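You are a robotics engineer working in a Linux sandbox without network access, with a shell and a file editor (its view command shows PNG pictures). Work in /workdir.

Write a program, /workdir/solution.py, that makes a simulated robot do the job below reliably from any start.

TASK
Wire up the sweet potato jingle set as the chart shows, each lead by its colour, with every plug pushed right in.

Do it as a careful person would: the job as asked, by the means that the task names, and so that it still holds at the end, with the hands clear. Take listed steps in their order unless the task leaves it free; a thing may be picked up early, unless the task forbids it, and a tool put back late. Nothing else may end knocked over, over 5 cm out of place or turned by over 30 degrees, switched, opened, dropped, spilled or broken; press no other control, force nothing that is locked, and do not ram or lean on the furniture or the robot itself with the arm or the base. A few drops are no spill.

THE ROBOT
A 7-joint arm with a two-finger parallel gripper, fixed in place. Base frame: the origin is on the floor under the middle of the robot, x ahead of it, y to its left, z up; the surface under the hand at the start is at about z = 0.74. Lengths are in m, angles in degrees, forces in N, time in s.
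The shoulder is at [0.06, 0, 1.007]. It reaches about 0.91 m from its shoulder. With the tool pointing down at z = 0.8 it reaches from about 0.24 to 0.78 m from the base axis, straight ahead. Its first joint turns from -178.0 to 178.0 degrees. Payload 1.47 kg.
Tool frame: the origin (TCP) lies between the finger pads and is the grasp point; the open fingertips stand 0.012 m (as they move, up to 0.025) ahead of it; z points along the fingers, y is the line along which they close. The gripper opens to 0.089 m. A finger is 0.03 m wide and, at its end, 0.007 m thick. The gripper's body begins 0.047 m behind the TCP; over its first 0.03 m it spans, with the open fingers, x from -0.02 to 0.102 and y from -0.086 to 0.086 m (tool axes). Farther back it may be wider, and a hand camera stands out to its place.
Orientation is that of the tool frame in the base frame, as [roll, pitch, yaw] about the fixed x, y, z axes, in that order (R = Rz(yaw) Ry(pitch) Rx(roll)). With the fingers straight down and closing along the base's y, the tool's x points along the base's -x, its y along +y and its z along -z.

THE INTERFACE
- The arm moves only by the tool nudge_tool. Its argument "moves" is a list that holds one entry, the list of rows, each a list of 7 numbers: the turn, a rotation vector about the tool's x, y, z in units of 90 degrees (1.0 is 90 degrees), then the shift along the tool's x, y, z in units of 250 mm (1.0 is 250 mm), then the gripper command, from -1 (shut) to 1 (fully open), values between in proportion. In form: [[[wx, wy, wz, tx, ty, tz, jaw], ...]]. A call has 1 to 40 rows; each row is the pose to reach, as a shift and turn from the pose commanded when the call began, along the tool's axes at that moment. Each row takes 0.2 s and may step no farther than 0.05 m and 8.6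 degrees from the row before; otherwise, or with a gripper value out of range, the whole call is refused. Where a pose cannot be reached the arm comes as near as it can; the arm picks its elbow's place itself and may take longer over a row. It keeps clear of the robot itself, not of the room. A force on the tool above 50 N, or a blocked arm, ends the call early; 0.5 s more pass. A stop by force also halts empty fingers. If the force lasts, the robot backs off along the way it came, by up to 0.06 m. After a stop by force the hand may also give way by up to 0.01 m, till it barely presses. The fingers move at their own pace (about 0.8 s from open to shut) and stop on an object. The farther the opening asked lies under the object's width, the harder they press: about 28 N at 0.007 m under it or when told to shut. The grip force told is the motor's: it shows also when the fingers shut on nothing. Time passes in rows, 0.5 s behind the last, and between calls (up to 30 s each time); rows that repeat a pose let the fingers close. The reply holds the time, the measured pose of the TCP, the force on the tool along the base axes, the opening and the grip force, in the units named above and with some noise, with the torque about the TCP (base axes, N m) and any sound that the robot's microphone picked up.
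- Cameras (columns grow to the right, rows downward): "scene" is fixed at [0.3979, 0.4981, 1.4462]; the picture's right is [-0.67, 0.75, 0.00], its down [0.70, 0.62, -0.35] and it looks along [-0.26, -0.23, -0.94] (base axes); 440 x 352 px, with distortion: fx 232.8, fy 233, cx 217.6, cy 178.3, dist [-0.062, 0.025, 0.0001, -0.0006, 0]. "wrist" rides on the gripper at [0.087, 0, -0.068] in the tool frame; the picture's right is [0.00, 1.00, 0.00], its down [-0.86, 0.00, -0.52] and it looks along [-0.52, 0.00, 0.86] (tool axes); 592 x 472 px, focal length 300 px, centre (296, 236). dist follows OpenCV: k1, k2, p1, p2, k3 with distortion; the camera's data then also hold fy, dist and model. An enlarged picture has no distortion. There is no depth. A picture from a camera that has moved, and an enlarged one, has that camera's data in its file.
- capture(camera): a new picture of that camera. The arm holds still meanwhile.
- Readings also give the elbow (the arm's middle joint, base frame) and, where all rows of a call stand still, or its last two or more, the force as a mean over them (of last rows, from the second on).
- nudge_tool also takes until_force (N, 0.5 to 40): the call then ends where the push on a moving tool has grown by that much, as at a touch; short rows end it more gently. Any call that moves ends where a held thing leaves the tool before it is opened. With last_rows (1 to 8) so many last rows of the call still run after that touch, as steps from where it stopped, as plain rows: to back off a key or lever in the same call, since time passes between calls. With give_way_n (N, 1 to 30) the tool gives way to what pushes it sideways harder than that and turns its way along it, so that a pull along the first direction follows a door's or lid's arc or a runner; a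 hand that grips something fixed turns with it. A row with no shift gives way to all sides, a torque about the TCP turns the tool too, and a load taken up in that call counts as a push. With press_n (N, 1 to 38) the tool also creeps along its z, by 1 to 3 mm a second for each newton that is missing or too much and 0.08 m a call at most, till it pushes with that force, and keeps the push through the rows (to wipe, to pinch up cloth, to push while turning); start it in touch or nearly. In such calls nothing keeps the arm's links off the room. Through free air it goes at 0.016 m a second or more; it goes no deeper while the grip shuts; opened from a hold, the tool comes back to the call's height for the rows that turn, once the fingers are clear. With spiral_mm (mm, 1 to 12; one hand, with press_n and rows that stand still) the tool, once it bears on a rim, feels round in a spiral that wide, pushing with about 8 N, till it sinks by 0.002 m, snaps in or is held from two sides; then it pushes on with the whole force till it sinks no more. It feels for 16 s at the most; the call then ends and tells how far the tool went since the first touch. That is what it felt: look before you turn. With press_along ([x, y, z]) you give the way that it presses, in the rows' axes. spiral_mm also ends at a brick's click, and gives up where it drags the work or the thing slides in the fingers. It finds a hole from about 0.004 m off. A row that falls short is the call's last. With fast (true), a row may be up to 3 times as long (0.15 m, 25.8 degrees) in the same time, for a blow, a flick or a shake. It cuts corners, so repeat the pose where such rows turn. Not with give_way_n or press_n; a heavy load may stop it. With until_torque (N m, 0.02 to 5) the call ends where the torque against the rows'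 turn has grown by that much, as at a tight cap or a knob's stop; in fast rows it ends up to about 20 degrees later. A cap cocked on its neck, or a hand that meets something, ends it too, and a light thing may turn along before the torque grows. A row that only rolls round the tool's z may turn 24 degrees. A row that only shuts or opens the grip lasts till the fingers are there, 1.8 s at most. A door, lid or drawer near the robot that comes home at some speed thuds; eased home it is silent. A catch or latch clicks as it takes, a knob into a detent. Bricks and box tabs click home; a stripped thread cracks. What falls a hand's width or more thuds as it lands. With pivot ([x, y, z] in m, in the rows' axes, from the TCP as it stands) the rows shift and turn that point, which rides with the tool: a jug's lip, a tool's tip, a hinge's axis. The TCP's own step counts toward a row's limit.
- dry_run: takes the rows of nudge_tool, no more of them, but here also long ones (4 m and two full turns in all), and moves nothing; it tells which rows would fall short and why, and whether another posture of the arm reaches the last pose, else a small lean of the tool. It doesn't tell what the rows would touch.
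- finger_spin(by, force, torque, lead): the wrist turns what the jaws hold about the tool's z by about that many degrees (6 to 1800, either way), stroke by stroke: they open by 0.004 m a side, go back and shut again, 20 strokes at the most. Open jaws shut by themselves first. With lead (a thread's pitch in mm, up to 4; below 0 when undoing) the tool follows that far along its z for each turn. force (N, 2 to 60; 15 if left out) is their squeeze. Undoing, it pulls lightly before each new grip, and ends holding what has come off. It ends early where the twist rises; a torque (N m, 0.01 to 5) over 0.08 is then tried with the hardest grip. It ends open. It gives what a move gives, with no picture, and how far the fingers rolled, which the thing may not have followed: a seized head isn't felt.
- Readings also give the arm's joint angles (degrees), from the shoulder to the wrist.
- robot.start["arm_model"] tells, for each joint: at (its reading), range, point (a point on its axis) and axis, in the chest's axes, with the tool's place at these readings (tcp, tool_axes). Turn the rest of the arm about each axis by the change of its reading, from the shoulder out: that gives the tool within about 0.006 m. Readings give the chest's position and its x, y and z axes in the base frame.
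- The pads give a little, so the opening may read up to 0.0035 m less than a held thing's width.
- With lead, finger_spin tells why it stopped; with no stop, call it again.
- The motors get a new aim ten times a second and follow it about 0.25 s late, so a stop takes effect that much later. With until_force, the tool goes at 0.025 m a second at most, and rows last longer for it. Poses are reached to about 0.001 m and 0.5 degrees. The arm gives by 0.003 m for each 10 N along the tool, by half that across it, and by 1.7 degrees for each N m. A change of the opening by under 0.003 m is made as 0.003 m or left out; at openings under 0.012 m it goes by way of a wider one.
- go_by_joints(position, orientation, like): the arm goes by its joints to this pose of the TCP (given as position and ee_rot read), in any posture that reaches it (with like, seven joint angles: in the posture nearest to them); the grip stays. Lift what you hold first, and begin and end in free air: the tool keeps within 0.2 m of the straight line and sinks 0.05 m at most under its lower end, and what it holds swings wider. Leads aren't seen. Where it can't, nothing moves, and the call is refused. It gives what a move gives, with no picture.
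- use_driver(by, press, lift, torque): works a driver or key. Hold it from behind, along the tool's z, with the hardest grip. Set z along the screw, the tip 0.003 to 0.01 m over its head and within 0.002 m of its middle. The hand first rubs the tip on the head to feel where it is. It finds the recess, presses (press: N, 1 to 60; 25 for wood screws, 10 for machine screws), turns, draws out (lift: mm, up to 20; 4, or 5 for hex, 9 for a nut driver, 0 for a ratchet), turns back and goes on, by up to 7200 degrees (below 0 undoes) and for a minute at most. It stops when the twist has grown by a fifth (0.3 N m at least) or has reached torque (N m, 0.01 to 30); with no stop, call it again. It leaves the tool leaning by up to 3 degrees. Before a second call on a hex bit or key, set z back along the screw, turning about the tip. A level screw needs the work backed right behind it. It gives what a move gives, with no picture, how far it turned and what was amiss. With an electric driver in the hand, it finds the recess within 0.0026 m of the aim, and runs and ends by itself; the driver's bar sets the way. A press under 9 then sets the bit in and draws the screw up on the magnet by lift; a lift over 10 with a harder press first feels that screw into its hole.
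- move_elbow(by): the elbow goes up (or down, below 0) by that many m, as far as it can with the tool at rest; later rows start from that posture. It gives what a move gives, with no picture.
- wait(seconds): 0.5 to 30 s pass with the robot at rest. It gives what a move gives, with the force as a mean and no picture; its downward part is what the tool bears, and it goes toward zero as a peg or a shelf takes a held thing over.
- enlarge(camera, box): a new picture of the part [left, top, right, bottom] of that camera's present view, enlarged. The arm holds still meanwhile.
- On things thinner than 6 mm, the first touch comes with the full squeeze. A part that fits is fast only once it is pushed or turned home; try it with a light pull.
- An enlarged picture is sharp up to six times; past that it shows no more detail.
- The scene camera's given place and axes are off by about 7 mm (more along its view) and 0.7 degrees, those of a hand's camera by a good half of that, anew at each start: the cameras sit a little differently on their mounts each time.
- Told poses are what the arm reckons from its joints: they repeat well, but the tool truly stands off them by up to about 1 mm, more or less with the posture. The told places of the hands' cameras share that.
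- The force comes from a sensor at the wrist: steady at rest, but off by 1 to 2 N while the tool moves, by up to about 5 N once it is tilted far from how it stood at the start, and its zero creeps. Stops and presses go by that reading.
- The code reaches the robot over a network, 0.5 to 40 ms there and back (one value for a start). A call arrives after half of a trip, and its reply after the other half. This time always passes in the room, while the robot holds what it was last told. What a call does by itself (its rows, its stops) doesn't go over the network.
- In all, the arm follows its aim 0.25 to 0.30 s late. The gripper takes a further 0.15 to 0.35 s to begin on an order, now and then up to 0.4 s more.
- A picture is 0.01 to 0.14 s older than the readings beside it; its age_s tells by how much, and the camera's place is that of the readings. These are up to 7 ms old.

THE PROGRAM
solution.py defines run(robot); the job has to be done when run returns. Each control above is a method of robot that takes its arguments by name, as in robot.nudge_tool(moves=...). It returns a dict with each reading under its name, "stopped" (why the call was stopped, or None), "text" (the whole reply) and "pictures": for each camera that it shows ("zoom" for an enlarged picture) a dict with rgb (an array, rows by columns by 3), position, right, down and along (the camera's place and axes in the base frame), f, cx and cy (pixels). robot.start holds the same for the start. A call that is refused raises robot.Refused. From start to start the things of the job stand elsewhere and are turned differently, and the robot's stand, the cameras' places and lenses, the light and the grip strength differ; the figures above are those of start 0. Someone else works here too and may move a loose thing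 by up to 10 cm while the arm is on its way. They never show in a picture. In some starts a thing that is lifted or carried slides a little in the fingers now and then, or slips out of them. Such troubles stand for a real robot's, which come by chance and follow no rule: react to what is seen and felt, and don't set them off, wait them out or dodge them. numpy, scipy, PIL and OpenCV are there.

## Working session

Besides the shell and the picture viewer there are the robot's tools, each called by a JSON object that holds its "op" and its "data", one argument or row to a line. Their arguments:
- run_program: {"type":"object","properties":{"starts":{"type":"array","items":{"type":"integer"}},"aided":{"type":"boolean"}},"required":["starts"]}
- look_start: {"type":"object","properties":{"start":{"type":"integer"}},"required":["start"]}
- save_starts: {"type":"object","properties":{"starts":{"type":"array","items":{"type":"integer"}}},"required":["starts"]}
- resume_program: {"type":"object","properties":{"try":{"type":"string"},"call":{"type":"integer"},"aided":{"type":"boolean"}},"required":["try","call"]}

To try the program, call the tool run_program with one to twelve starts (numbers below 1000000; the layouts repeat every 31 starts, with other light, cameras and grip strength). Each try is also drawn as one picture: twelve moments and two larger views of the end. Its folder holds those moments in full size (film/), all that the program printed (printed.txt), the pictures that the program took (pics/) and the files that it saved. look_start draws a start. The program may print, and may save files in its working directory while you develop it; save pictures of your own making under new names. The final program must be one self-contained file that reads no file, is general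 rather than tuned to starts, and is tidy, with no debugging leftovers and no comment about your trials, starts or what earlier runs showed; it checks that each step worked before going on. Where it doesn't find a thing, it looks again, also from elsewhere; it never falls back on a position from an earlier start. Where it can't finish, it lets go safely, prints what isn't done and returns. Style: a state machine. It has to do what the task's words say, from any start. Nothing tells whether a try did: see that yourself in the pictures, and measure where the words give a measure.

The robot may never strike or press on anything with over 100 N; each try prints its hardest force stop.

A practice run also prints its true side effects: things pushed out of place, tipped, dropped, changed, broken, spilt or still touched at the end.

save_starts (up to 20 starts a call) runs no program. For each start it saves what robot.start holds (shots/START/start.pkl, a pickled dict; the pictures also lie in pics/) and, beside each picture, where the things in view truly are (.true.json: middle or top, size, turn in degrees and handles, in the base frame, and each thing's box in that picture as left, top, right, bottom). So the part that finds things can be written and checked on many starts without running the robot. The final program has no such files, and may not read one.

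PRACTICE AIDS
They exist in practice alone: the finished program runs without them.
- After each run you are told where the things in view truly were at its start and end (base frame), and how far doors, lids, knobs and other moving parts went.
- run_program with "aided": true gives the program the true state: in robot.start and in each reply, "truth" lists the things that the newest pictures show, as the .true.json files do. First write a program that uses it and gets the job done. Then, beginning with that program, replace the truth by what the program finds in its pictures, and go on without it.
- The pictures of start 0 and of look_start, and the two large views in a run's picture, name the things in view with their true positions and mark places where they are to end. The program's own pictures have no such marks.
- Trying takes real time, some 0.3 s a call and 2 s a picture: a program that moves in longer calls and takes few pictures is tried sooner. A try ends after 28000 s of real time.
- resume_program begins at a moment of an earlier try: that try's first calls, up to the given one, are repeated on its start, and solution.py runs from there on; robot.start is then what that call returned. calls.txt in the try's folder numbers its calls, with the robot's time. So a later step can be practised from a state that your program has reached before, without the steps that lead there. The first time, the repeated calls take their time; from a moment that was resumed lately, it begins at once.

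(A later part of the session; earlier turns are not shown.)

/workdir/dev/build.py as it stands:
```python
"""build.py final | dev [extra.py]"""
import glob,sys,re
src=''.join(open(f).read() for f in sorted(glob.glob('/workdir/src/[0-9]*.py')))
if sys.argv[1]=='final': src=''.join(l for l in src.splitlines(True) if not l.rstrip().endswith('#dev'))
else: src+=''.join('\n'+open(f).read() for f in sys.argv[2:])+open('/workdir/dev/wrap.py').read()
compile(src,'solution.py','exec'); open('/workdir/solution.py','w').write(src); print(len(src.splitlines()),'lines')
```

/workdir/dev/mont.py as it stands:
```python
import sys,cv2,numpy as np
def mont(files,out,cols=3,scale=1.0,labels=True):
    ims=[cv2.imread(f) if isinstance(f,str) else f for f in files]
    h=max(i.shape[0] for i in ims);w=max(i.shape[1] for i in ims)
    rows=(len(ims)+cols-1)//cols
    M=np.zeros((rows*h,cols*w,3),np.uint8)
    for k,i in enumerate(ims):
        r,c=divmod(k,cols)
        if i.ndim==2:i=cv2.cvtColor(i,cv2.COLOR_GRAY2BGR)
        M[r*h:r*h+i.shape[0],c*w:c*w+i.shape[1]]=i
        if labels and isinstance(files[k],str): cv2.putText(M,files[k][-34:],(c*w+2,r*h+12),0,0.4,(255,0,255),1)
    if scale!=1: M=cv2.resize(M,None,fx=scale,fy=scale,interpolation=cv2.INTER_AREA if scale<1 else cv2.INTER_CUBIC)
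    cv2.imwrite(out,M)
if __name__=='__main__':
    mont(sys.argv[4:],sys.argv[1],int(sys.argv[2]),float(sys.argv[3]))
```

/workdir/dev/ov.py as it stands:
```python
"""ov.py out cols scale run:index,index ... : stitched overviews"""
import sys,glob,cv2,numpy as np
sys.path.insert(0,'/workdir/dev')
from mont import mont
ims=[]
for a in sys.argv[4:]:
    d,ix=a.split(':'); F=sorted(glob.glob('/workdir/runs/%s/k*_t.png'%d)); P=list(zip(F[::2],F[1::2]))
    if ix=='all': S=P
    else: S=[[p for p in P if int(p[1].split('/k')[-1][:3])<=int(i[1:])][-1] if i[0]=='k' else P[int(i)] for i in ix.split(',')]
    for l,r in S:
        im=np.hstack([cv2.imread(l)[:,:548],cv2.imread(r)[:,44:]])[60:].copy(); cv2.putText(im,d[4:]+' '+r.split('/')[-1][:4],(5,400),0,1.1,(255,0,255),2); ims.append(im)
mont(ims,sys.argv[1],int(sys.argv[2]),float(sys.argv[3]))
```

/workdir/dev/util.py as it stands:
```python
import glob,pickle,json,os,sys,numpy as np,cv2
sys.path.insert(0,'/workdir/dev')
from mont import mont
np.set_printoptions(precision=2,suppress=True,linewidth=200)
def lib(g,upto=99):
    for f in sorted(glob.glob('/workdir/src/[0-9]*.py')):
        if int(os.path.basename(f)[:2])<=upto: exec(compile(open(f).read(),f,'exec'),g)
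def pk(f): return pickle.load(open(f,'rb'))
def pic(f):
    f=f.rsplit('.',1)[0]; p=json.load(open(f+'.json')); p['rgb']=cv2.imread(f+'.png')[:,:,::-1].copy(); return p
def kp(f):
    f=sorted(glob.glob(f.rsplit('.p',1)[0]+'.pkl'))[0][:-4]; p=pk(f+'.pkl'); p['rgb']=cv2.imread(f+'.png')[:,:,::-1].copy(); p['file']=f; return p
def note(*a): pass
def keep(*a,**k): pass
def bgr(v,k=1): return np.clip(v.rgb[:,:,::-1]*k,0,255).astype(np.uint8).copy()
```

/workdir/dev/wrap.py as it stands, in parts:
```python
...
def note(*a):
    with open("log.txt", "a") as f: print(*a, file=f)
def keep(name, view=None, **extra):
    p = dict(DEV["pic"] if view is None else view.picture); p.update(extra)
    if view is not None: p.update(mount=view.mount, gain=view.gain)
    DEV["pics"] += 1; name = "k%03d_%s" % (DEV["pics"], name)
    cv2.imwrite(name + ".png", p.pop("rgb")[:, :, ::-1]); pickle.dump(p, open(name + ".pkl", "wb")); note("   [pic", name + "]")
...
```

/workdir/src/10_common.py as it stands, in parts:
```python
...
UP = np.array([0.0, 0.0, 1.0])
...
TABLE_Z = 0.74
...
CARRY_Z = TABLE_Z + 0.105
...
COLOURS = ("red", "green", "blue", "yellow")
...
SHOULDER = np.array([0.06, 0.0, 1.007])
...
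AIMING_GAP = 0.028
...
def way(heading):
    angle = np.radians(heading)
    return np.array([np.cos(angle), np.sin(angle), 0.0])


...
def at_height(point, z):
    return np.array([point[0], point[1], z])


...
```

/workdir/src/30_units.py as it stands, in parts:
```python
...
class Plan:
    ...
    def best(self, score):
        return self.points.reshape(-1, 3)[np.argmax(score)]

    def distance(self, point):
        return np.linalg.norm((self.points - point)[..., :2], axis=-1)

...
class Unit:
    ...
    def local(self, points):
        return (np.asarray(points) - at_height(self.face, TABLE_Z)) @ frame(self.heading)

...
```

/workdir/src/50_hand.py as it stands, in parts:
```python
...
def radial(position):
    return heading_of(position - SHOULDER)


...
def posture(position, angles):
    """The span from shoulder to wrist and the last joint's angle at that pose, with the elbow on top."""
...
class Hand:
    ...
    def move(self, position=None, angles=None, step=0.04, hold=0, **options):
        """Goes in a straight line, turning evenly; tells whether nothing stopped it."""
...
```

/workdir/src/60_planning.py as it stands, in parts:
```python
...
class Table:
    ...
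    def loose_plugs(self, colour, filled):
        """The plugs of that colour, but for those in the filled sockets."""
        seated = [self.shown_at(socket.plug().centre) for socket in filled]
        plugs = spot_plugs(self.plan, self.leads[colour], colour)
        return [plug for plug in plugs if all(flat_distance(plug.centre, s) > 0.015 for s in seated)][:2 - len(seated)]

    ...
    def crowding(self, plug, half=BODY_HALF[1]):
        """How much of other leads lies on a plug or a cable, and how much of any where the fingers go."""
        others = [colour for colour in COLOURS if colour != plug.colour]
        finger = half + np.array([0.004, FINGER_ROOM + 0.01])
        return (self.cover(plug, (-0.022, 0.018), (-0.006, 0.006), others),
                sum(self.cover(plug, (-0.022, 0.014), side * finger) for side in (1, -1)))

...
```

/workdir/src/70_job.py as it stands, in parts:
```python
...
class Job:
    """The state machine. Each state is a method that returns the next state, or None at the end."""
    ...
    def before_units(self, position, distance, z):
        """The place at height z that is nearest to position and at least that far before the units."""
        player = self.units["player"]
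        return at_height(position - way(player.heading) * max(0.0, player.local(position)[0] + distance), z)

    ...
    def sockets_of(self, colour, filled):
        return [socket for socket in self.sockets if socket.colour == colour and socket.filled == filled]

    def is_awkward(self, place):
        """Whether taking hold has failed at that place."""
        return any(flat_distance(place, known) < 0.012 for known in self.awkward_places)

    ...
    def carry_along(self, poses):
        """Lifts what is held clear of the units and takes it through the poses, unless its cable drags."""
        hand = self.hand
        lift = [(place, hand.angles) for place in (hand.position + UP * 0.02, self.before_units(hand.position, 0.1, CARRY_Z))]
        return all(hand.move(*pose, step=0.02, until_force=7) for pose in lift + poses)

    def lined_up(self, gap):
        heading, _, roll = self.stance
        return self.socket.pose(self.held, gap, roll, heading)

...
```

View /tmp/m.png

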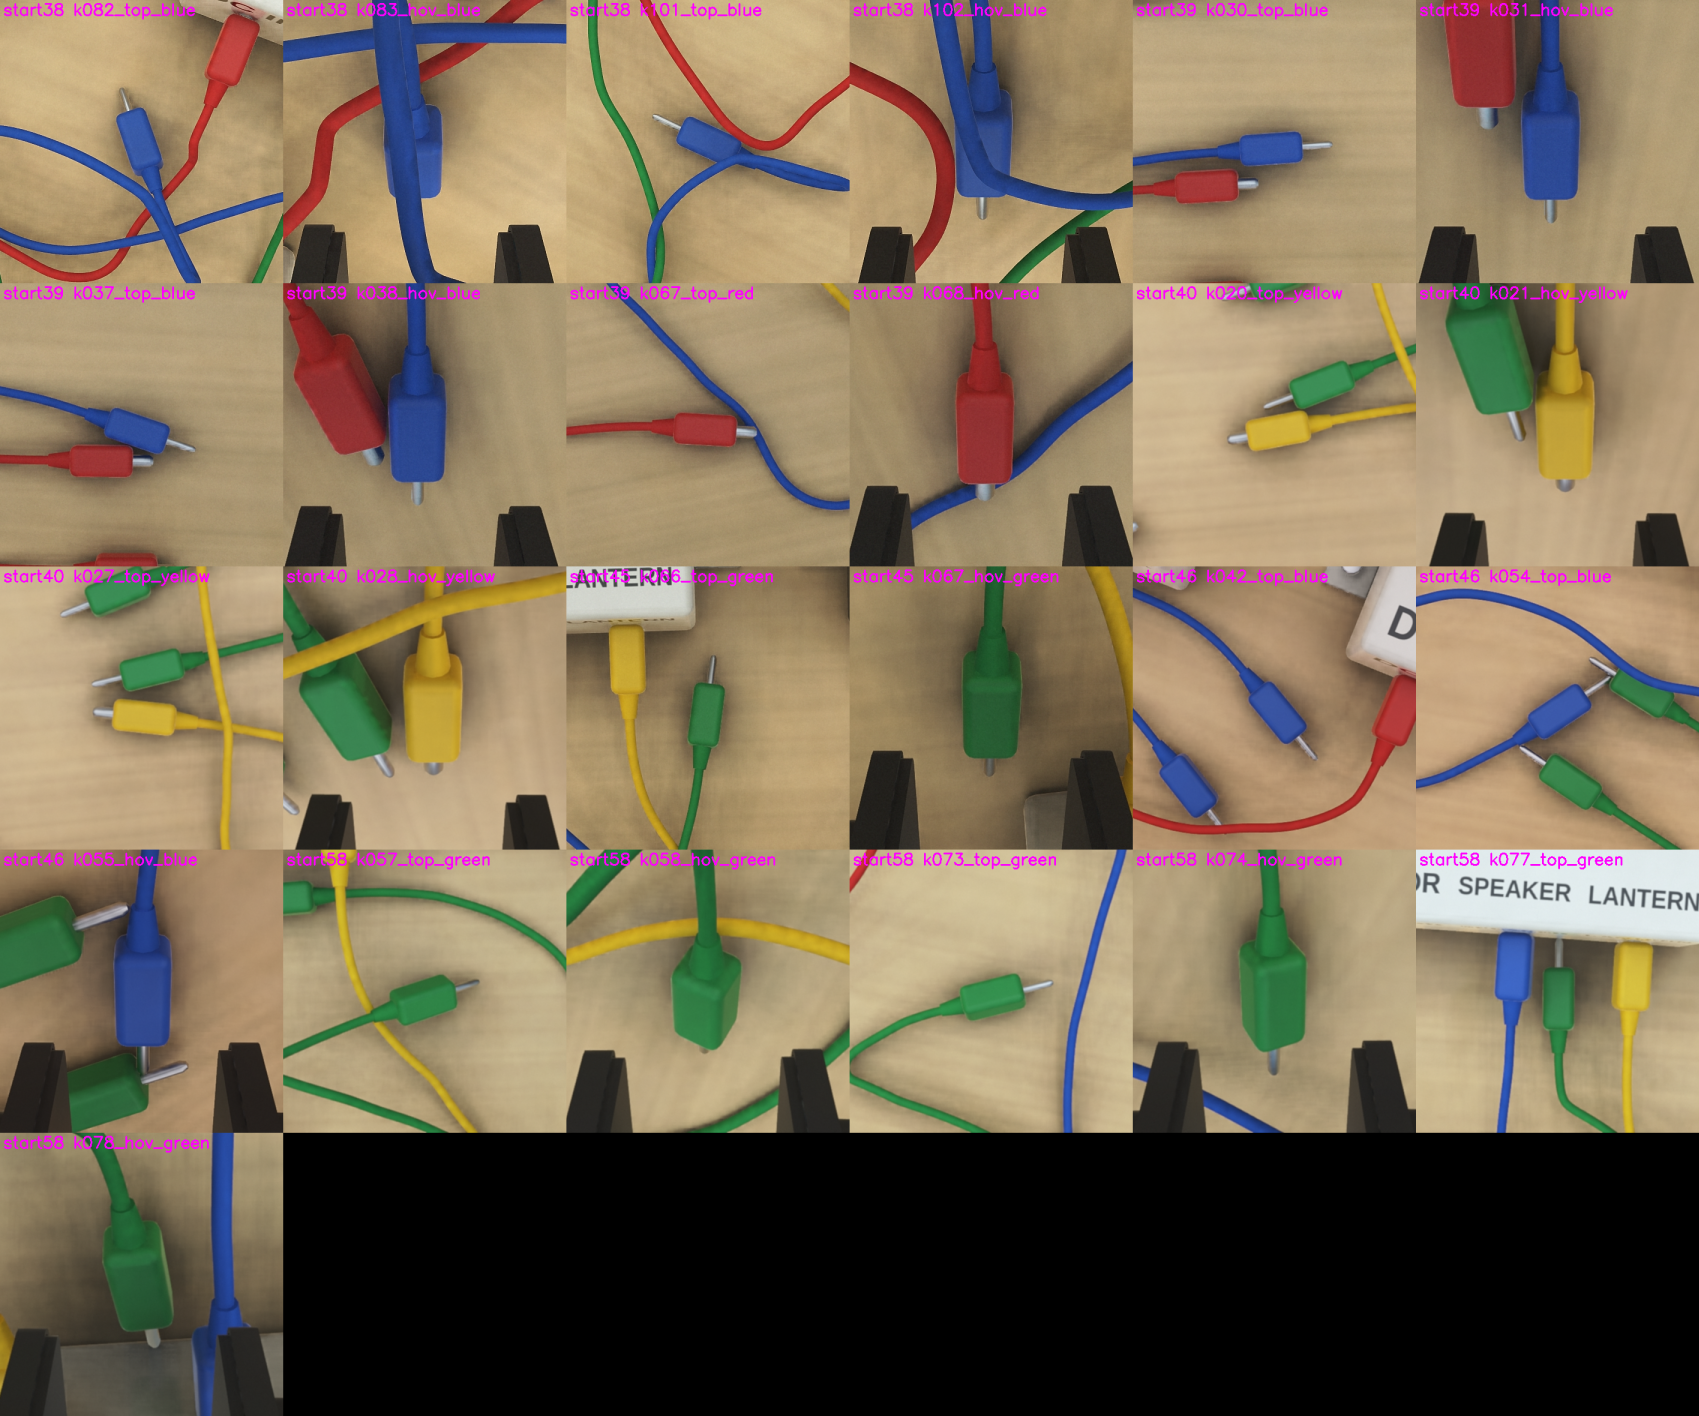

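```bash
cd /workdir && cp -r src /tmp/src_018 && cp -r src dev/src_018 && grep -h "#257 \|#259 \|#256 \|#258 " runs/018_start40/log.txt | cut -c1-260; grep -h -B3 "#347 " runs/018_start45/log.txt | cut -c1-260; grep -h "#486 " runs/018_start38/log.txt | cut -c1-300; for s in 35 36 39 46 40; do grep -h -E "^(battery|sensor|player|speaker|lantern) True" runs/018_start$s/log.txt | awk '{printf "%s %s %s | ", $1,$3,$4}'; grep -m1 -o "depth.*" runs/018_start$s/log.txt; done
cd dev; python3 - <<'EOF'
from util import *
lib(globals())
for z in (.44,.48,.52):
  for lean,side in ((0,30),(20,20),(30,20),(45,15),(45,30)):
    out=[]
    for d in (.36,.42,.48,.54,.6,.66):
        p=at_height(SHOULDER+way(45)*d,TABLE_Z+z); s,t=posture(p,(45+side,lean,0)); out.append('%.2f:%.3f/%.0f'%(d,s,t))
    print(z,lean,side,*out)
EOF
```

```text
  #256 t593/1001 0.6106 0.2612 0.7934 a 49 9 -20 F -3 3 -2 w15.6 q 30 32 -2 108 -32 28 -172 
  #257 t594/1005 0.6117 0.2632 0.7943 a 49 10 -20 F -3 4 -3 w15.6 q 31 32 -3 108 -32 27 -171  heard: thud
  #258 t595/1011 0.6124 0.2642 0.7947 a 48 9 -20 F -7 5 -1 w15.6 q 30 32 -2 107 -32 29 -172 
  #259 t596/1017 0.6137 0.2642 0.7927 a 49 9 -20 F -0 2 0 w15.6 q 30 33 -2 107 -32 29 -172 stopped in row 2: the held thing left the tool; the commanded pose is now the measured one
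  #345 t732/1159 0.1450 0.5267 0.7677 a -134 -0 -0 F -0 -1 -1 w14.0 q 82 29 -1 114 1 38 34 until_force=5 
== let_go
  #346 t734/1161 0.1451 0.5267 0.7677 a -134 -0 -0 F -0 -1 -1 w28.1 q 82 29 -1 114 1 38 34 
  #347 t741/1172 0.1444 0.5258 0.9407 a -134 -0 -0 F -0 -1 -1 w28.1 q 81 13 0 105 0 62 35 until_force=4  heard: thud
  #486 t1092/1872 0.2227 0.4473 0.7728 a 137 10 0 F 0 0 -0 w16.0 q 61 19 7 130 15 28 97 stopped in row 5: the held thing left the tool; the commanded pose is now the measured one
battery [0.216 0.7744 | sensor [0.3139 0.6749 | player [0.4587 0.5303 | speaker [0.6036 0.3846 | lantern [0.7026 0.2854 | depth 0.053/0.297 False
battery [0.2502 0.7372 | sensor [0.3496 0.6384 | player [0.4943 0.4938 | speaker [0.6393 0.3488 | lantern [0.7386 0.2502 | depth 0.181/0.294 False
battery [0.2162 0.6326 | sensor [0.3144 0.5331 | player [0.4597 0.3885 | speaker [0.6046 0.2437 | lantern [0.7037 0.1449 | depth 0.235/0.295 False
battery [0.1447 0.7034 | sensor [0.2434 0.6043 | player [0.3885 0.4595 | speaker [0.5338 0.3141 | lantern [0.6324 0.2149 | depth 0.267/0.296 False
battery [0.2496 0.6664 | sensor [0.348 0.5675 | player [0.4935 0.4229 | speaker [0.6386 0.2776 | lantern [0.7375 0.1786 | depth 0.078/0.294 False
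0.44 0 30 0.36:0.507/150 0.42:0.543/150 0.48:0.583/150 0.54:0.626/150 0.60:0.672/150 0.66:0.719/150
0.44 20 20 0.36:0.436/154 0.42:0.467/155 0.48:0.504/155 0.54:0.545/156 0.60:0.589/156 0.66:0.636/158
0.44 30 20 0.36:0.397/149 0.42:0.427/150 0.48:0.463/151 0.54:0.503/151 0.60:0.547/152 0.66:0.594/154
0.44 45 15 0.36:0.332/150 0.42:0.361/149 0.48:0.397/149 0.54:0.438/149 0.60:0.483/149 0.66:0.530/151
0.44 45 30 0.36:0.355/124 0.42:0.384/124 0.48:0.420/124 0.54:0.461/125 0.60:0.505/126 0.66:0.551/129
0.48 0 30 0.36:0.541/150 0.42:0.574/150 0.48:0.612/150 0.54:0.653/150 0.60:0.697/150 0.66:0.743/150
0.48 20 20 0.36:0.471/155 0.42:0.500/155 0.48:0.535/156 0.54:0.574/157 0.60:0.616/158 0.66:0.661/159
0.48 30 20 0.36:0.433/151 0.42:0.460/151 0.48:0.494/152 0.54:0.532/153 0.60:0.574/154 0.66:0.618/155
0.48 45 15 0.36:0.368/151 0.42:0.394/151 0.48:0.427/151 0.54:0.465/151 0.60:0.508/152 0.66:0.553/153
0.48 45 30 0.36:0.390/126 0.42:0.416/127 0.48:0.449/128 0.54:0.487/129 0.60:0.529/130 0.66:0.573/133
0.52 0 30 0.36:0.575/150 0.42:0.607/150 0.48:0.643/150 0.54:0.682/150 0.60:0.724/150 0.66:0.769/150
0.52 20 20 0.36:0.507/155 0.42:0.534/156 0.48:0.567/157 0.54:0.604/158 0.60:0.644/159 0.66:0.687/160
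0.52 30 20 0.36:0.469/152 0.42:0.495/153 0.48:0.526/153 0.54:0.562/154 0.60:0.602/155 0.66:0.644/158
0.52 45 15 0.36:0.405/152 0.42:0.428/153 0.48:0.459/153 0.54:0.494/154 0.60:0.535/154 0.66:0.578/156
0.52 45 30 0.36:0.425/129 0.42:0.449/130 0.48:0.479/131 0.54:0.515/132 0.60:0.554/134 0.66:0.597/136
```

View /workdir/runs/018_start35/film.png

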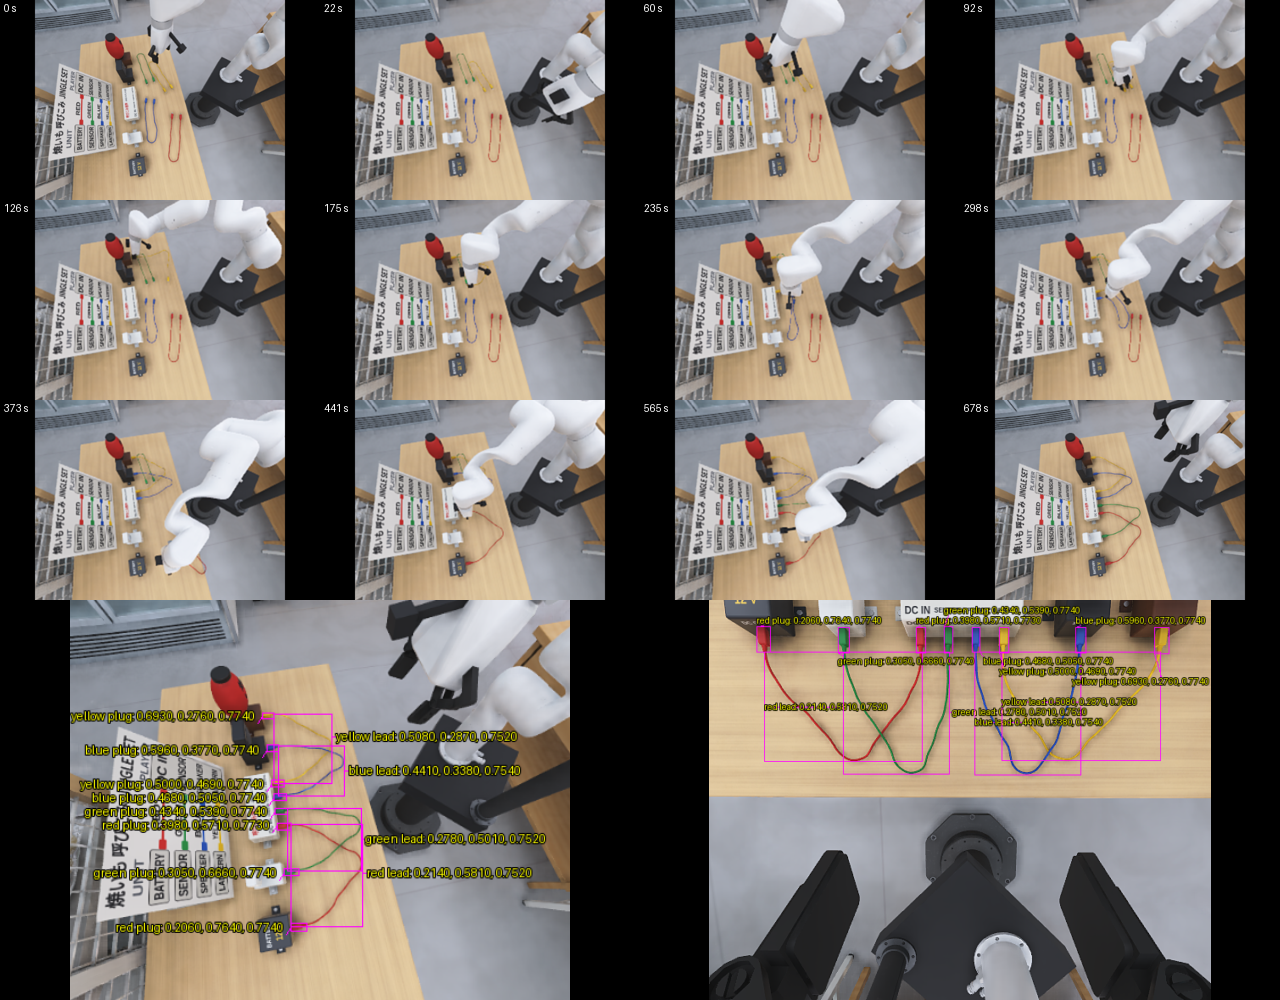

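```bash
cd /workdir/dev; python3 - <<'EOF'
from util import *
for s in range(0,31,3):
    d=pk('/workdir/shots/%d/start.pkl'%s); print(s,np.array(d['pictures']['scene']['position']),np.array(d['position']),np.array(d['chest position']))
EOF
```

```text
0 [0.4  0.5  1.45] [0.1  0.41 1.03] [-0.    0.    1.01]
3 [0.05 0.65 1.45] [0.34 0.13 1.04] [-0.   -0.    1.01]
6 [0.05 0.5  1.45] [0.37 0.12 1.08] [ 0.   -0.    1.01]
9 [0.06 0.5  1.29] [0.35 0.3  1.11] [0.   0.   1.01]
12 [0.4  0.65 1.45] [0.11 0.47 1.01] [0.   0.   1.01]
15 [0.05 0.5  1.29] [0.27 0.24 1.01] [-0.   -0.    1.01]
18 [0.05 0.65 1.45] [0.37 0.28 1.08] [0.   0.   1.01]
21 [ 0.22 -0.49  1.29] [0.32 0.31 1.01] [-0.    0.    1.01]
24 [0.05 0.65 1.45] [0.34 0.39 1.11] [-0.   -0.    1.01]
27 [ 0.4  -0.64  1.29] [0.29 0.3  1.  ] [ 0.   -0.    1.01]
30 [ 0.4  -0.49  1.29] [0.48 0.04 1.08] [ 0.   -0.    1.01]
```

```bash
cd /workdir && cat > dev/x_hoist.py <<'EOF'
def peek(self, tag):
    r = self.hand.robot.capture(camera="scene"); keep("s_" + tag)
    row = self.units["player"]
    note("! peek", tag, "tcp", row.local(self.hand.position).round(3), self.hand.angles.round(), [(row.local(t["centre"]).round(3), t.get("yaw"), t.get("tilt")) for t in r.get("truth") or [] if t["name"].startswith(self.socket.colour)])
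def options(self, colour, unfinished):
    table, row, seated = self.table, self.units["player"], self.sockets_of(colour, True)
    socket = self.sockets_of(colour, False)[0]
    rank = 10 * ("yellow", "blue", "red", "green").index(colour) - 45 * len(seated)
    for plug in table.loose_plugs(colour, seated):
        on_top, beside = table.crowding(plug)
        if not self.is_awkward(plug.centre):
            yield rank + min(on_top / 2, 10) + min(beside / 15, 8), socket, plug, self.inspect
Job.options = options
_sf = Job.stance_for
Job.stance_for = lambda self, socket, plug: _sf(self, socket, plug) if self.sockets_of(socket.colour, True) else socket.stances[0]
is_crossed = lambda *a: False
_carry = Job.carry
def carry(self):
    hand, socket, row = self.hand, self.socket, self.units["player"]
    if self.sockets_of(socket.colour, True):
        return _carry(self)
    t = self.table; plan = t.plan
    side = np.sign(row.local(socket.mouth)[1])
    bare = t.wood & (np.max([t.leads[c] for c in COLOURS if c != socket.colour], 0) < 0.3)
    room = ndimage.distance_transform_edt(bare) * plan.cell
    score = np.minimum(room, 0.05) - 0.5 * np.abs(plan.distance(socket.mouth) - 0.37) - 0.2 * np.abs(t.depth - 0.19) - ((plan.points - socket.mouth) @ way(row.heading + 90) * side > 0)
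    spot = plan.best(score); note("! spot", row.local(spot))
    hand.move(hand.position - way(hand.angles[0]) * 0.02 + UP * 0.003, step=0.01)
    inner = at_height(SHOULDER + way(radial(spot)) * 0.43, TABLE_Z + 0.52)
    ok = self.carry_along([(inner, (np.clip(hand.angles[0], radial(inner) + 20, radial(inner) + 340), 0, 0))]); peek(self, "up")
    heading = radial(inner) + (20 if self.stance[0] < radial(inner) + 180 else 340)
    top = at_height(spot + way(heading) * 0.05, TABLE_Z + 0.52)
    ok = ok and hand.move(top, (heading, 20, 0), step=0.02, until_force=7); peek(self, "turned")
    hand.move(hold=5); peek(self, "waited")
    position, angles = self.lined_up(AIMING_GAP)
    low = self.before_units(position, 0.1, CARRY_Z); a0 = hand.angles.copy()
    for share in (0.25, 0.5, 0.75, 1):
        ok = ok and hand.move(top + (low - top) * share, a0 + (angles - a0) * share, step=0.02, until_force=7); peek(self, "lay")
    ok = ok and all(hand.move(p, angles, step=0.02, until_force=7) for p in (position - socket.inward * 0.005 + UP * 0.025, position)); peek(self, "there")
    return self.aim if ok else self.put_down
Job.carry = carry
MOST_TRIES = 2
EOF
python3 dev/build.py dev dev/x_hoist.py
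```

```text
1546 lines
```

{"op": "run_program", "data": {
  "starts": [35,58,42,38],
  "aided": true
}}

```text
start 35: the program ran to its end; ended at 833 s after 394 calls; force stops 0; side effects: none; picture: runs/019_start35/film.png
truly, at the start (base frame, m): red lead middle [0.148, 0.589, 0.743]; red plug middle [0.192, 0.451, 0.747], turned -152.0 degrees; red plug middle [0.238, 0.476, 0.747], turned -152.0 degrees; green lead middle [0.608, 0.268, 0.743]; green plug middle [0.476, 0.333, 0.747], turned 54.0 degrees; green plug middle [0.506, 0.375, 0.747], turned 54.0 degrees; blue lead middle [0.322, 0.585, 0.743]; blue plug middle [0.384, 0.457, 0.747], turned -153.0 degrees; blue plug middle [0.43, 0.481, 0.747], turned -153.0 degrees; yellow lead middle [0.486, 0.268, 0.743]; yellow plug middle [0.347, 0.309, 0.747], turned 63.0 degrees; yellow plug middle [0.371, 0.356, 0.747], turned 63.0 degrees
truly, at the end (base frame, m): red lead middle [0.211, 0.588, 0.768]; red plug middle [0.398, 0.571, 0.774], turned 135.0 degrees; red plug middle [0.206, 0.764, 0.774], turned -44.0 degrees; green lead middle [0.28, 0.51, 0.764]; green plug middle [0.434, 0.539, 0.774], turned 44.0 degrees; green plug middle [0.306, 0.667, 0.774], turned -45.0 degrees; blue lead middle [0.441, 0.337, 0.757]; blue plug middle [0.595, 0.376, 0.774], turned -45.0 degrees; blue plug middle [0.468, 0.505, 0.774], turned -45.0 degrees; yellow lead middle [0.516, 0.284, 0.769]; yellow plug middle [0.5, 0.469, 0.774], turned 135.0 degrees; yellow plug middle [0.692, 0.276, 0.774], turned -46.0 degrees

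start 58: the program ran to its end; ended at 680 s after 315 calls; force stops 0; side effects: none; picture: runs/019_start58/film.png
truly, at the start (base frame, m): red lead middle [0.135, 0.679, 0.743]; green lead middle [0.538, 0.346, 0.743]; green plug middle [0.422, 0.435, 0.747], turned 42.0 degrees; green plug middle [0.46, 0.47, 0.747], turned 42.0 degrees; blue lead middle [0.223, 0.593, 0.744]; blue plug middle [0.295, 0.466, 0.747], turned -140.0 degrees; blue plug middle [0.335, 0.499, 0.747], turned -140.0 degrees; yellow lead middle [0.412, 0.194, 0.742]; yellow plug middle [0.365, 0.331, 0.747], turned 9.0 degrees; yellow plug middle [0.417, 0.338, 0.747], turned 9.0 degrees
truly, at the end (base frame, m): red lead middle [0.21, 0.588, 0.767]; red plug middle [0.399, 0.571, 0.774], turned 135.0 degrees; red plug middle [0.206, 0.764, 0.774], turned -45.0 degrees; green lead middle [0.538, 0.346, 0.743]; green plug middle [0.422, 0.435, 0.747], turned 42.0 degrees; green plug middle [0.46, 0.47, 0.747], turned 42.0 degrees; blue lead middle [0.452, 0.351, 0.757]; blue plug middle [0.468, 0.505, 0.774], turned -45.0 degrees; blue plug middle [0.595, 0.376, 0.774], turned -45.0 degrees; yellow lead middle [0.526, 0.313, 0.768]; yellow plug middle [0.693, 0.276, 0.774], turned -45.0 degrees; yellow plug middle [0.501, 0.468, 0.775], turned 138.0 degrees
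Not done: the green lead is not pushed home in the sensor.
Not done: the green lead is not pushed home in the player.

start 42: the program ran to its end; ended at 750 s after 352 calls; force stops 0; side effects: none; picture: runs/019_start42/film.png
truly, at the start (base frame, m): red lead middle [0.263, 0.42, 0.743]; red plug middle [0.369, 0.37, 0.747], turned -136.0 degrees; red plug middle [0.407, 0.405, 0.747], turned -136.0 degrees; green lead middle [0.508, 0.189, 0.743]; green plug middle [0.421, 0.308, 0.747], turned 26.0 degrees; green plug middle [0.468, 0.33, 0.747], turned 26.0 degrees; blue lead middle [0.237, 0.549, 0.743]; blue plug middle [0.315, 0.425, 0.747], turned -137.0 degrees; blue plug middle [0.354, 0.46, 0.747], turned -137.0 degrees; yellow lead middle [0.385, 0.225, 0.743]; yellow plug middle [0.256, 0.291, 0.747], turned 53.0 degrees; yellow plug middle [0.288, 0.332, 0.747], turned 53.0 degrees
truly, at the end (base frame, m): red lead middle [0.24, 0.504, 0.751]; red plug middle [0.399, 0.5, 0.774], turned -45.0 degrees; red plug middle [0.206, 0.693, 0.774], turned -45.0 degrees; green lead middle [0.301, 0.382, 0.747]; green plug middle [0.306, 0.595, 0.774], turned -45.0 degrees; green plug middle [0.479, 0.228, 0.747], turned -120.0 degrees; blue lead middle [0.433, 0.28, 0.758]; blue plug middle [0.468, 0.434, 0.774], turned 135.0 degrees; blue plug middle [0.595, 0.305, 0.774], turned -45.0 degrees; yellow lead middle [0.524, 0.231, 0.753]; yellow plug middle [0.693, 0.206, 0.774], turned -46.0 degrees; yellow plug middle [0.5, 0.397, 0.774], turned -44.0 degrees
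Not done: the green lead is not pushed home in the player.

start 38: the program ran to its end; ended at 718 s after 352 calls; force stops 0; side effects: none; picture: runs/019_start38/film.png
truly, at the start (base frame, m): red lead middle [0.147, 0.447, 0.743]; red plug middle [0.175, 0.305, 0.747], turned -159.0 degrees; red plug middle [0.223, 0.324, 0.747], turned -159.0 degrees; green lead middle [0.462, 0.172, 0.743]; green plug middle [0.371, 0.287, 0.747], turned 28.0 degrees; green plug middle [0.417, 0.312, 0.747], turned 28.0 degrees; blue lead middle [0.257, 0.598, 0.764]; blue plug middle [0.255, 0.459, 0.747], turned -172.0 degrees; blue plug middle [0.307, 0.466, 0.747], turned -172.0 degrees; yellow lead middle [0.389, 0.218, 0.744]; yellow plug middle [0.29, 0.285, 0.747], turned 78.0 degrees; yellow plug middle [0.301, 0.336, 0.747], turned 78.0 degrees
truly, at the end (base frame, m): red lead middle [0.142, 0.518, 0.764]; red plug middle [0.328, 0.5, 0.774], turned 135.0 degrees; red plug middle [0.135, 0.693, 0.774], turned -44.0 degrees; green lead middle [0.253, 0.379, 0.75]; green plug middle [0.235, 0.596, 0.774], turned -45.0 degrees; green plug middle [0.442, 0.226, 0.753], turned -118.0 degrees; blue lead middle [0.359, 0.277, 0.754]; blue plug middle [0.397, 0.433, 0.774], turned 135.0 degrees; blue plug middle [0.525, 0.306, 0.774], turned -45.0 degrees; yellow lead middle [0.458, 0.236, 0.751]; yellow plug middle [0.622, 0.205, 0.774], turned -46.0 degrees; yellow plug middle [0.43, 0.399, 0.774], turned -45.0 degrees
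Not done: the green lead is not pushed home in the player.
```

```bash
cd /workdir; grep -E "^! (peek|spot)" runs/019_start35/log.txt | head -9 | sed 's/array//g; s/  */ /g' | cut -c1-230; python3 dev/ev.py runs/019_* | cut -c1-170;  python3 dev/ov.py /tmp/m.png 4 0.45 019_start35:1,3,5,7 019_start58:1,3,5,6 019_start42:1,3,5,7 019_start38:1,3,5,7
```

```text
! spot [-0.1636 -0.0021 -0.74 ]
! peek up tcp [-0.235 -0.015 0.52 ] [153. -0. -0.] [(([-0.22 , -0.071, 0.285]), None, None), (([-0.242, -0.071, 0.025]), -124.0, 5), (([-0.236, -0.012, 0.495]), 63.0, 76)]
! peek turned tcp [-0.12 0.023 0.521] [75. 20. 1.] [(([-0.175, -0.028, 0.278]), None, None), (([-0.215, -0.056, 0.023]), 172.0, 13), (([-0.109, 0.029, 0.499]), -14.0, 96)]
! peek waited tcp [-0.12 0.023 0.521] [75. 20. 1.] [(([-0.173, -0.026, 0.278]), None, None), (([-0.211, -0.051, 0.023]), 170.0, 14), (([-0.109, 0.029, 0.499]), -14.0, 96)]
! peek lay tcp [-0.115 -0.069 0.416] [68. 19. 0.] [(([-0.135, -0.133, 0.208]), None, None), (([-0.199, -0.068, 0.013]), -173.0, 60), (([-0.104, -0.065, 0.395]), -22.0, 95)]
! peek lay tcp [-0.11 -0.161 0.313] [60. 17. 0.] [(([-0.155, -0.208, 0.118]), None, None), (([-0.203, -0.071, 0.007]), 109.0, 90), (([-0.099, -0.157, 0.29 ]), -30.0, 96)]
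! peek lay tcp [-0.106 -0.254 0.208] [52. 15. -0.] [(([-0.177, -0.25 , 0.055]), None, None), (([-0.203, -0.069, 0.007]), -123.0, 90), (([-0.095, -0.253, 0.185]), -38.0, 98)]
! peek lay tcp [-0.1 -0.344 0.105] [45. 14. 0.] [(([-0.191, -0.268, 0.024]), None, None), (([-0.214, -0.071, 0.007]), -126.0, 90), (([-0.088, -0.344, 0.081]), -45.0, 97)]
! peek there tcp [-0.051 -0.345 0.058] [45. 14. -0.] [(([-0.173, -0.269, 0.02 ]), None, None), (([-0.214, -0.071, 0.007]), -126.0, 90), (([-0.04 , -0.345, 0.034]), -45.0, 97)]
## runs/019_start35
k031 blue top1.00 0/0 spea LEAVE
REVIEW seat1.00:0.9 seat1.00:-0.1 seat1.00:-0.4 seat.98:-0.4 seat1.00:-0.8 seat1.00:0.0 seat1.00:-1.0 seat.90:-0.8 FINISH
## runs/019_start38
k085 green top.90 52/181 LEAVE
FINISH
## runs/019_start42
k045 blue top.79 48/135 LEAVE
k088 green top.90 26/177 LEAVE
FINISH
## runs/019_start58
k071 green top1.00 0/19 sens hov.88(1.4 -0.1) LEAVE HOOK#298 HOOK#299 HOOK#300
k075 green top.87 76/72 LEAVE
FINISH
```

View /tmp/m.png

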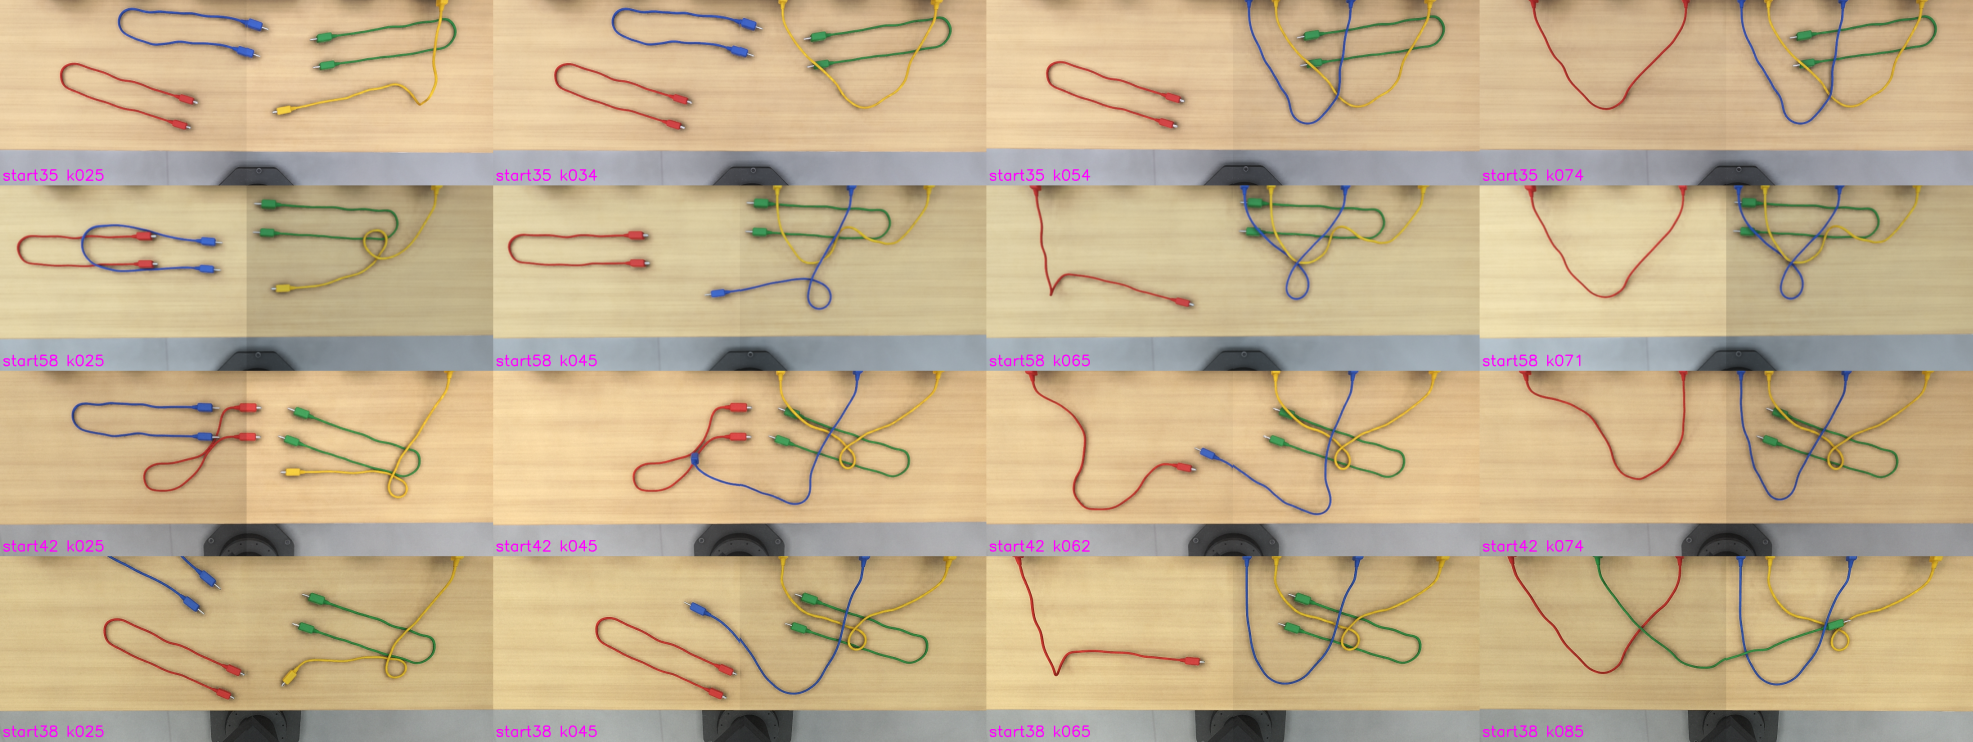

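```bash
cd /workdir && python3 dev/mont.py /tmp/m.png 4 0.7 runs/019_start38/k086*.png runs/019_start42/k046*.png runs/019_start42/k089*.png runs/019_start58/k072*.png runs/019_start58/k073*.png runs/019_start58/k076*.png runs/019_start35/k032*.png runs/019_start58/k016*.png; python3 - <<'EOF'
import re,glob
for d in sorted(glob.glob('/workdir/runs/019_*')):
    for l in open(d+'/log.txt'):
        l=re.sub(r'array|\(|\)|,','',l); l=re.sub(' +',' ',l).strip()
        v=[[float(x) for x in g.replace('[','').split()] for g in re.findall(r'\[([^]]*)\]',l)[:6] if re.fullmatch(r'[-\d. \[]+',g)]
        if l.startswith('! spot'): print('\n',d[-2:],'spot %.2f %.2f'%tuple(v[0][:2]),end=' ')
        if re.match('! peek (turned|there)',l):
            P=[x for x in v[3:] if len(x)==3]; p=min(P,key=lambda x:x[2]) if P else [9,9,9]
            print(l.split()[2], ('tcp %.2f %.2f'%tuple(v[0][:2])) if 'turned' in l else '','plug %.2f %.2f %.3f'%tuple(p),end=' ')
EOF
grep -A16 k073_hov runs/019_start58/log.txt | cut -c1-130
```

```text
 35 spot -0.16 -0.00 turned tcp -0.12 0.02 plug -0.21 -0.06 0.023 there  plug -0.21 -0.07 0.007 
 35 spot -0.25 0.07 turned tcp -0.21 0.10 plug -0.18 0.07 0.024 there  plug -0.19 0.04 0.007 
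 35 spot -0.19 0.03 turned tcp -0.14 0.02 plug -0.25 0.09 0.023 there  plug -0.25 0.10 0.007 
 35 spot -0.25 -0.07 turned tcp -0.20 -0.08 plug -0.12 -0.12 0.023 there  plug -0.14 -0.13 0.011 
 38 spot -0.25 -0.07 turned tcp -0.21 -0.05 plug -0.16 -0.10 0.026 there  plug -0.23 -0.09 0.007 
 38 spot -0.11 0.15 turned tcp -0.08 0.18 plug -0.11 0.11 0.025 there  plug -0.10 0.07 0.007 
 38 spot -0.16 0.01 turned tcp -0.11 0.01 plug -0.19 0.06 0.023 there  plug -0.20 0.07 0.007 
 38 spot -0.19 -0.11 turned tcp -0.15 -0.13 plug -0.13 -0.21 0.025 there  plug -0.13 -0.20 0.013 
 42 spot -0.22 -0.04 turned tcp -0.17 -0.03 plug -0.18 -0.06 0.023 there  plug -0.19 -0.08 0.007 
 42 spot -0.24 0.08 turned tcp -0.20 0.11 plug -0.17 0.08 0.024 there  plug -0.17 0.08 0.024 
 42 spot -0.25 0.07 turned tcp -0.20 0.07 plug -0.20 0.08 0.021 there  plug -0.18 0.09 0.007 
 42 spot -0.19 -0.10 turned tcp -0.14 -0.13 plug -0.15 -0.19 0.020 there  plug -0.15 -0.18 0.007 
 58 spot -0.17 -0.02 turned tcp -0.13 0.01 plug -0.22 -0.07 0.023 there  plug -0.20 -0.07 0.007 
 58 spot -0.22 0.09 turned tcp -0.18 0.13 plug -0.20 0.08 0.025 there  plug -0.21 0.05 0.007 
 58 spot -0.19 0.03 turned tcp -0.14 0.02 plug -0.22 0.09 0.023 there  plug -0.23 0.09 0.007    [pic k073_hov_green]
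> hover green [0.4612 0.4699 0.7469] a 132 0.0 -0 q0.88 ch [ 4.7 -0.  -0.   0.5 -5.   0.3 -0.1] err 1.4 -0.8 -0.1 h0.2 tilt90
  #295 t644/962 0.4669 0.4643 0.7914 a 132 9 -0 F 2 0 2 w27.8 q 57 41 -13 90 23 51 80 
  #296 t646/966 0.4662 0.4634 0.7846 a 132 9 0 F 2 1 -1 w27.4 q 57 41 -13 90 23 51 80 until_force=5 stopped in row 4: the force on
  #297 t647/969 0.4675 0.4650 0.7829 a 132 9 -0 F 2 -0 -1 w27.8 q 56 41 -13 90 23 50 79 until_force=5 stopped in row 4: the force 
== leave
== let_go
  #298 t648/972 0.4657 0.4607 0.7913 a 132 9 -0 F 1 1 0 w27.4 q 56 40 -13 91 23 51 79 until_force=4 stopped in row 1: the force on
  #299 t649/975 0.4650 0.4605 0.7924 a 132 9 -0 F 0 0 -1 w27.8 q 56 40 -13 92 23 51 79 until_force=4 stopped in row 1: the force o
  #300 t650/978 0.4652 0.4608 0.7958 a 132 9 -0 F 0 0 1 w27.8 q 56 39 -13 92 22 51 80 until_force=4 stopped in row 1: the force on
  #301 t657/983 0.4260 0.4235 0.9393 a 132 9 -0 F -0 -0 -1 w27.8 q 59 18 -16 99 16 64 85 until_force=4 
== choose
  #302 t658/984 0.3920 0.3893 1.0606 a 132 9 -0 F -0 -0 -0 w27.8 q 60 6 -15 95 11 79 90 
  #303 t661/985 0.2606 0.3313 1.1592 a -135 -24 -0 F -0 0 0 w27.8 q 59 -34 2 124 -5 67 17 position=[0.26055018923045176, 0.3311337
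  #304 t662/986 0.2605 0.3313 1.1603 a -135 -24 -0 F -0 0 0 w88.8 q 59 -34 2 124 -5 68 17 
   [pic k074_t]
   [pic k075_t]
```

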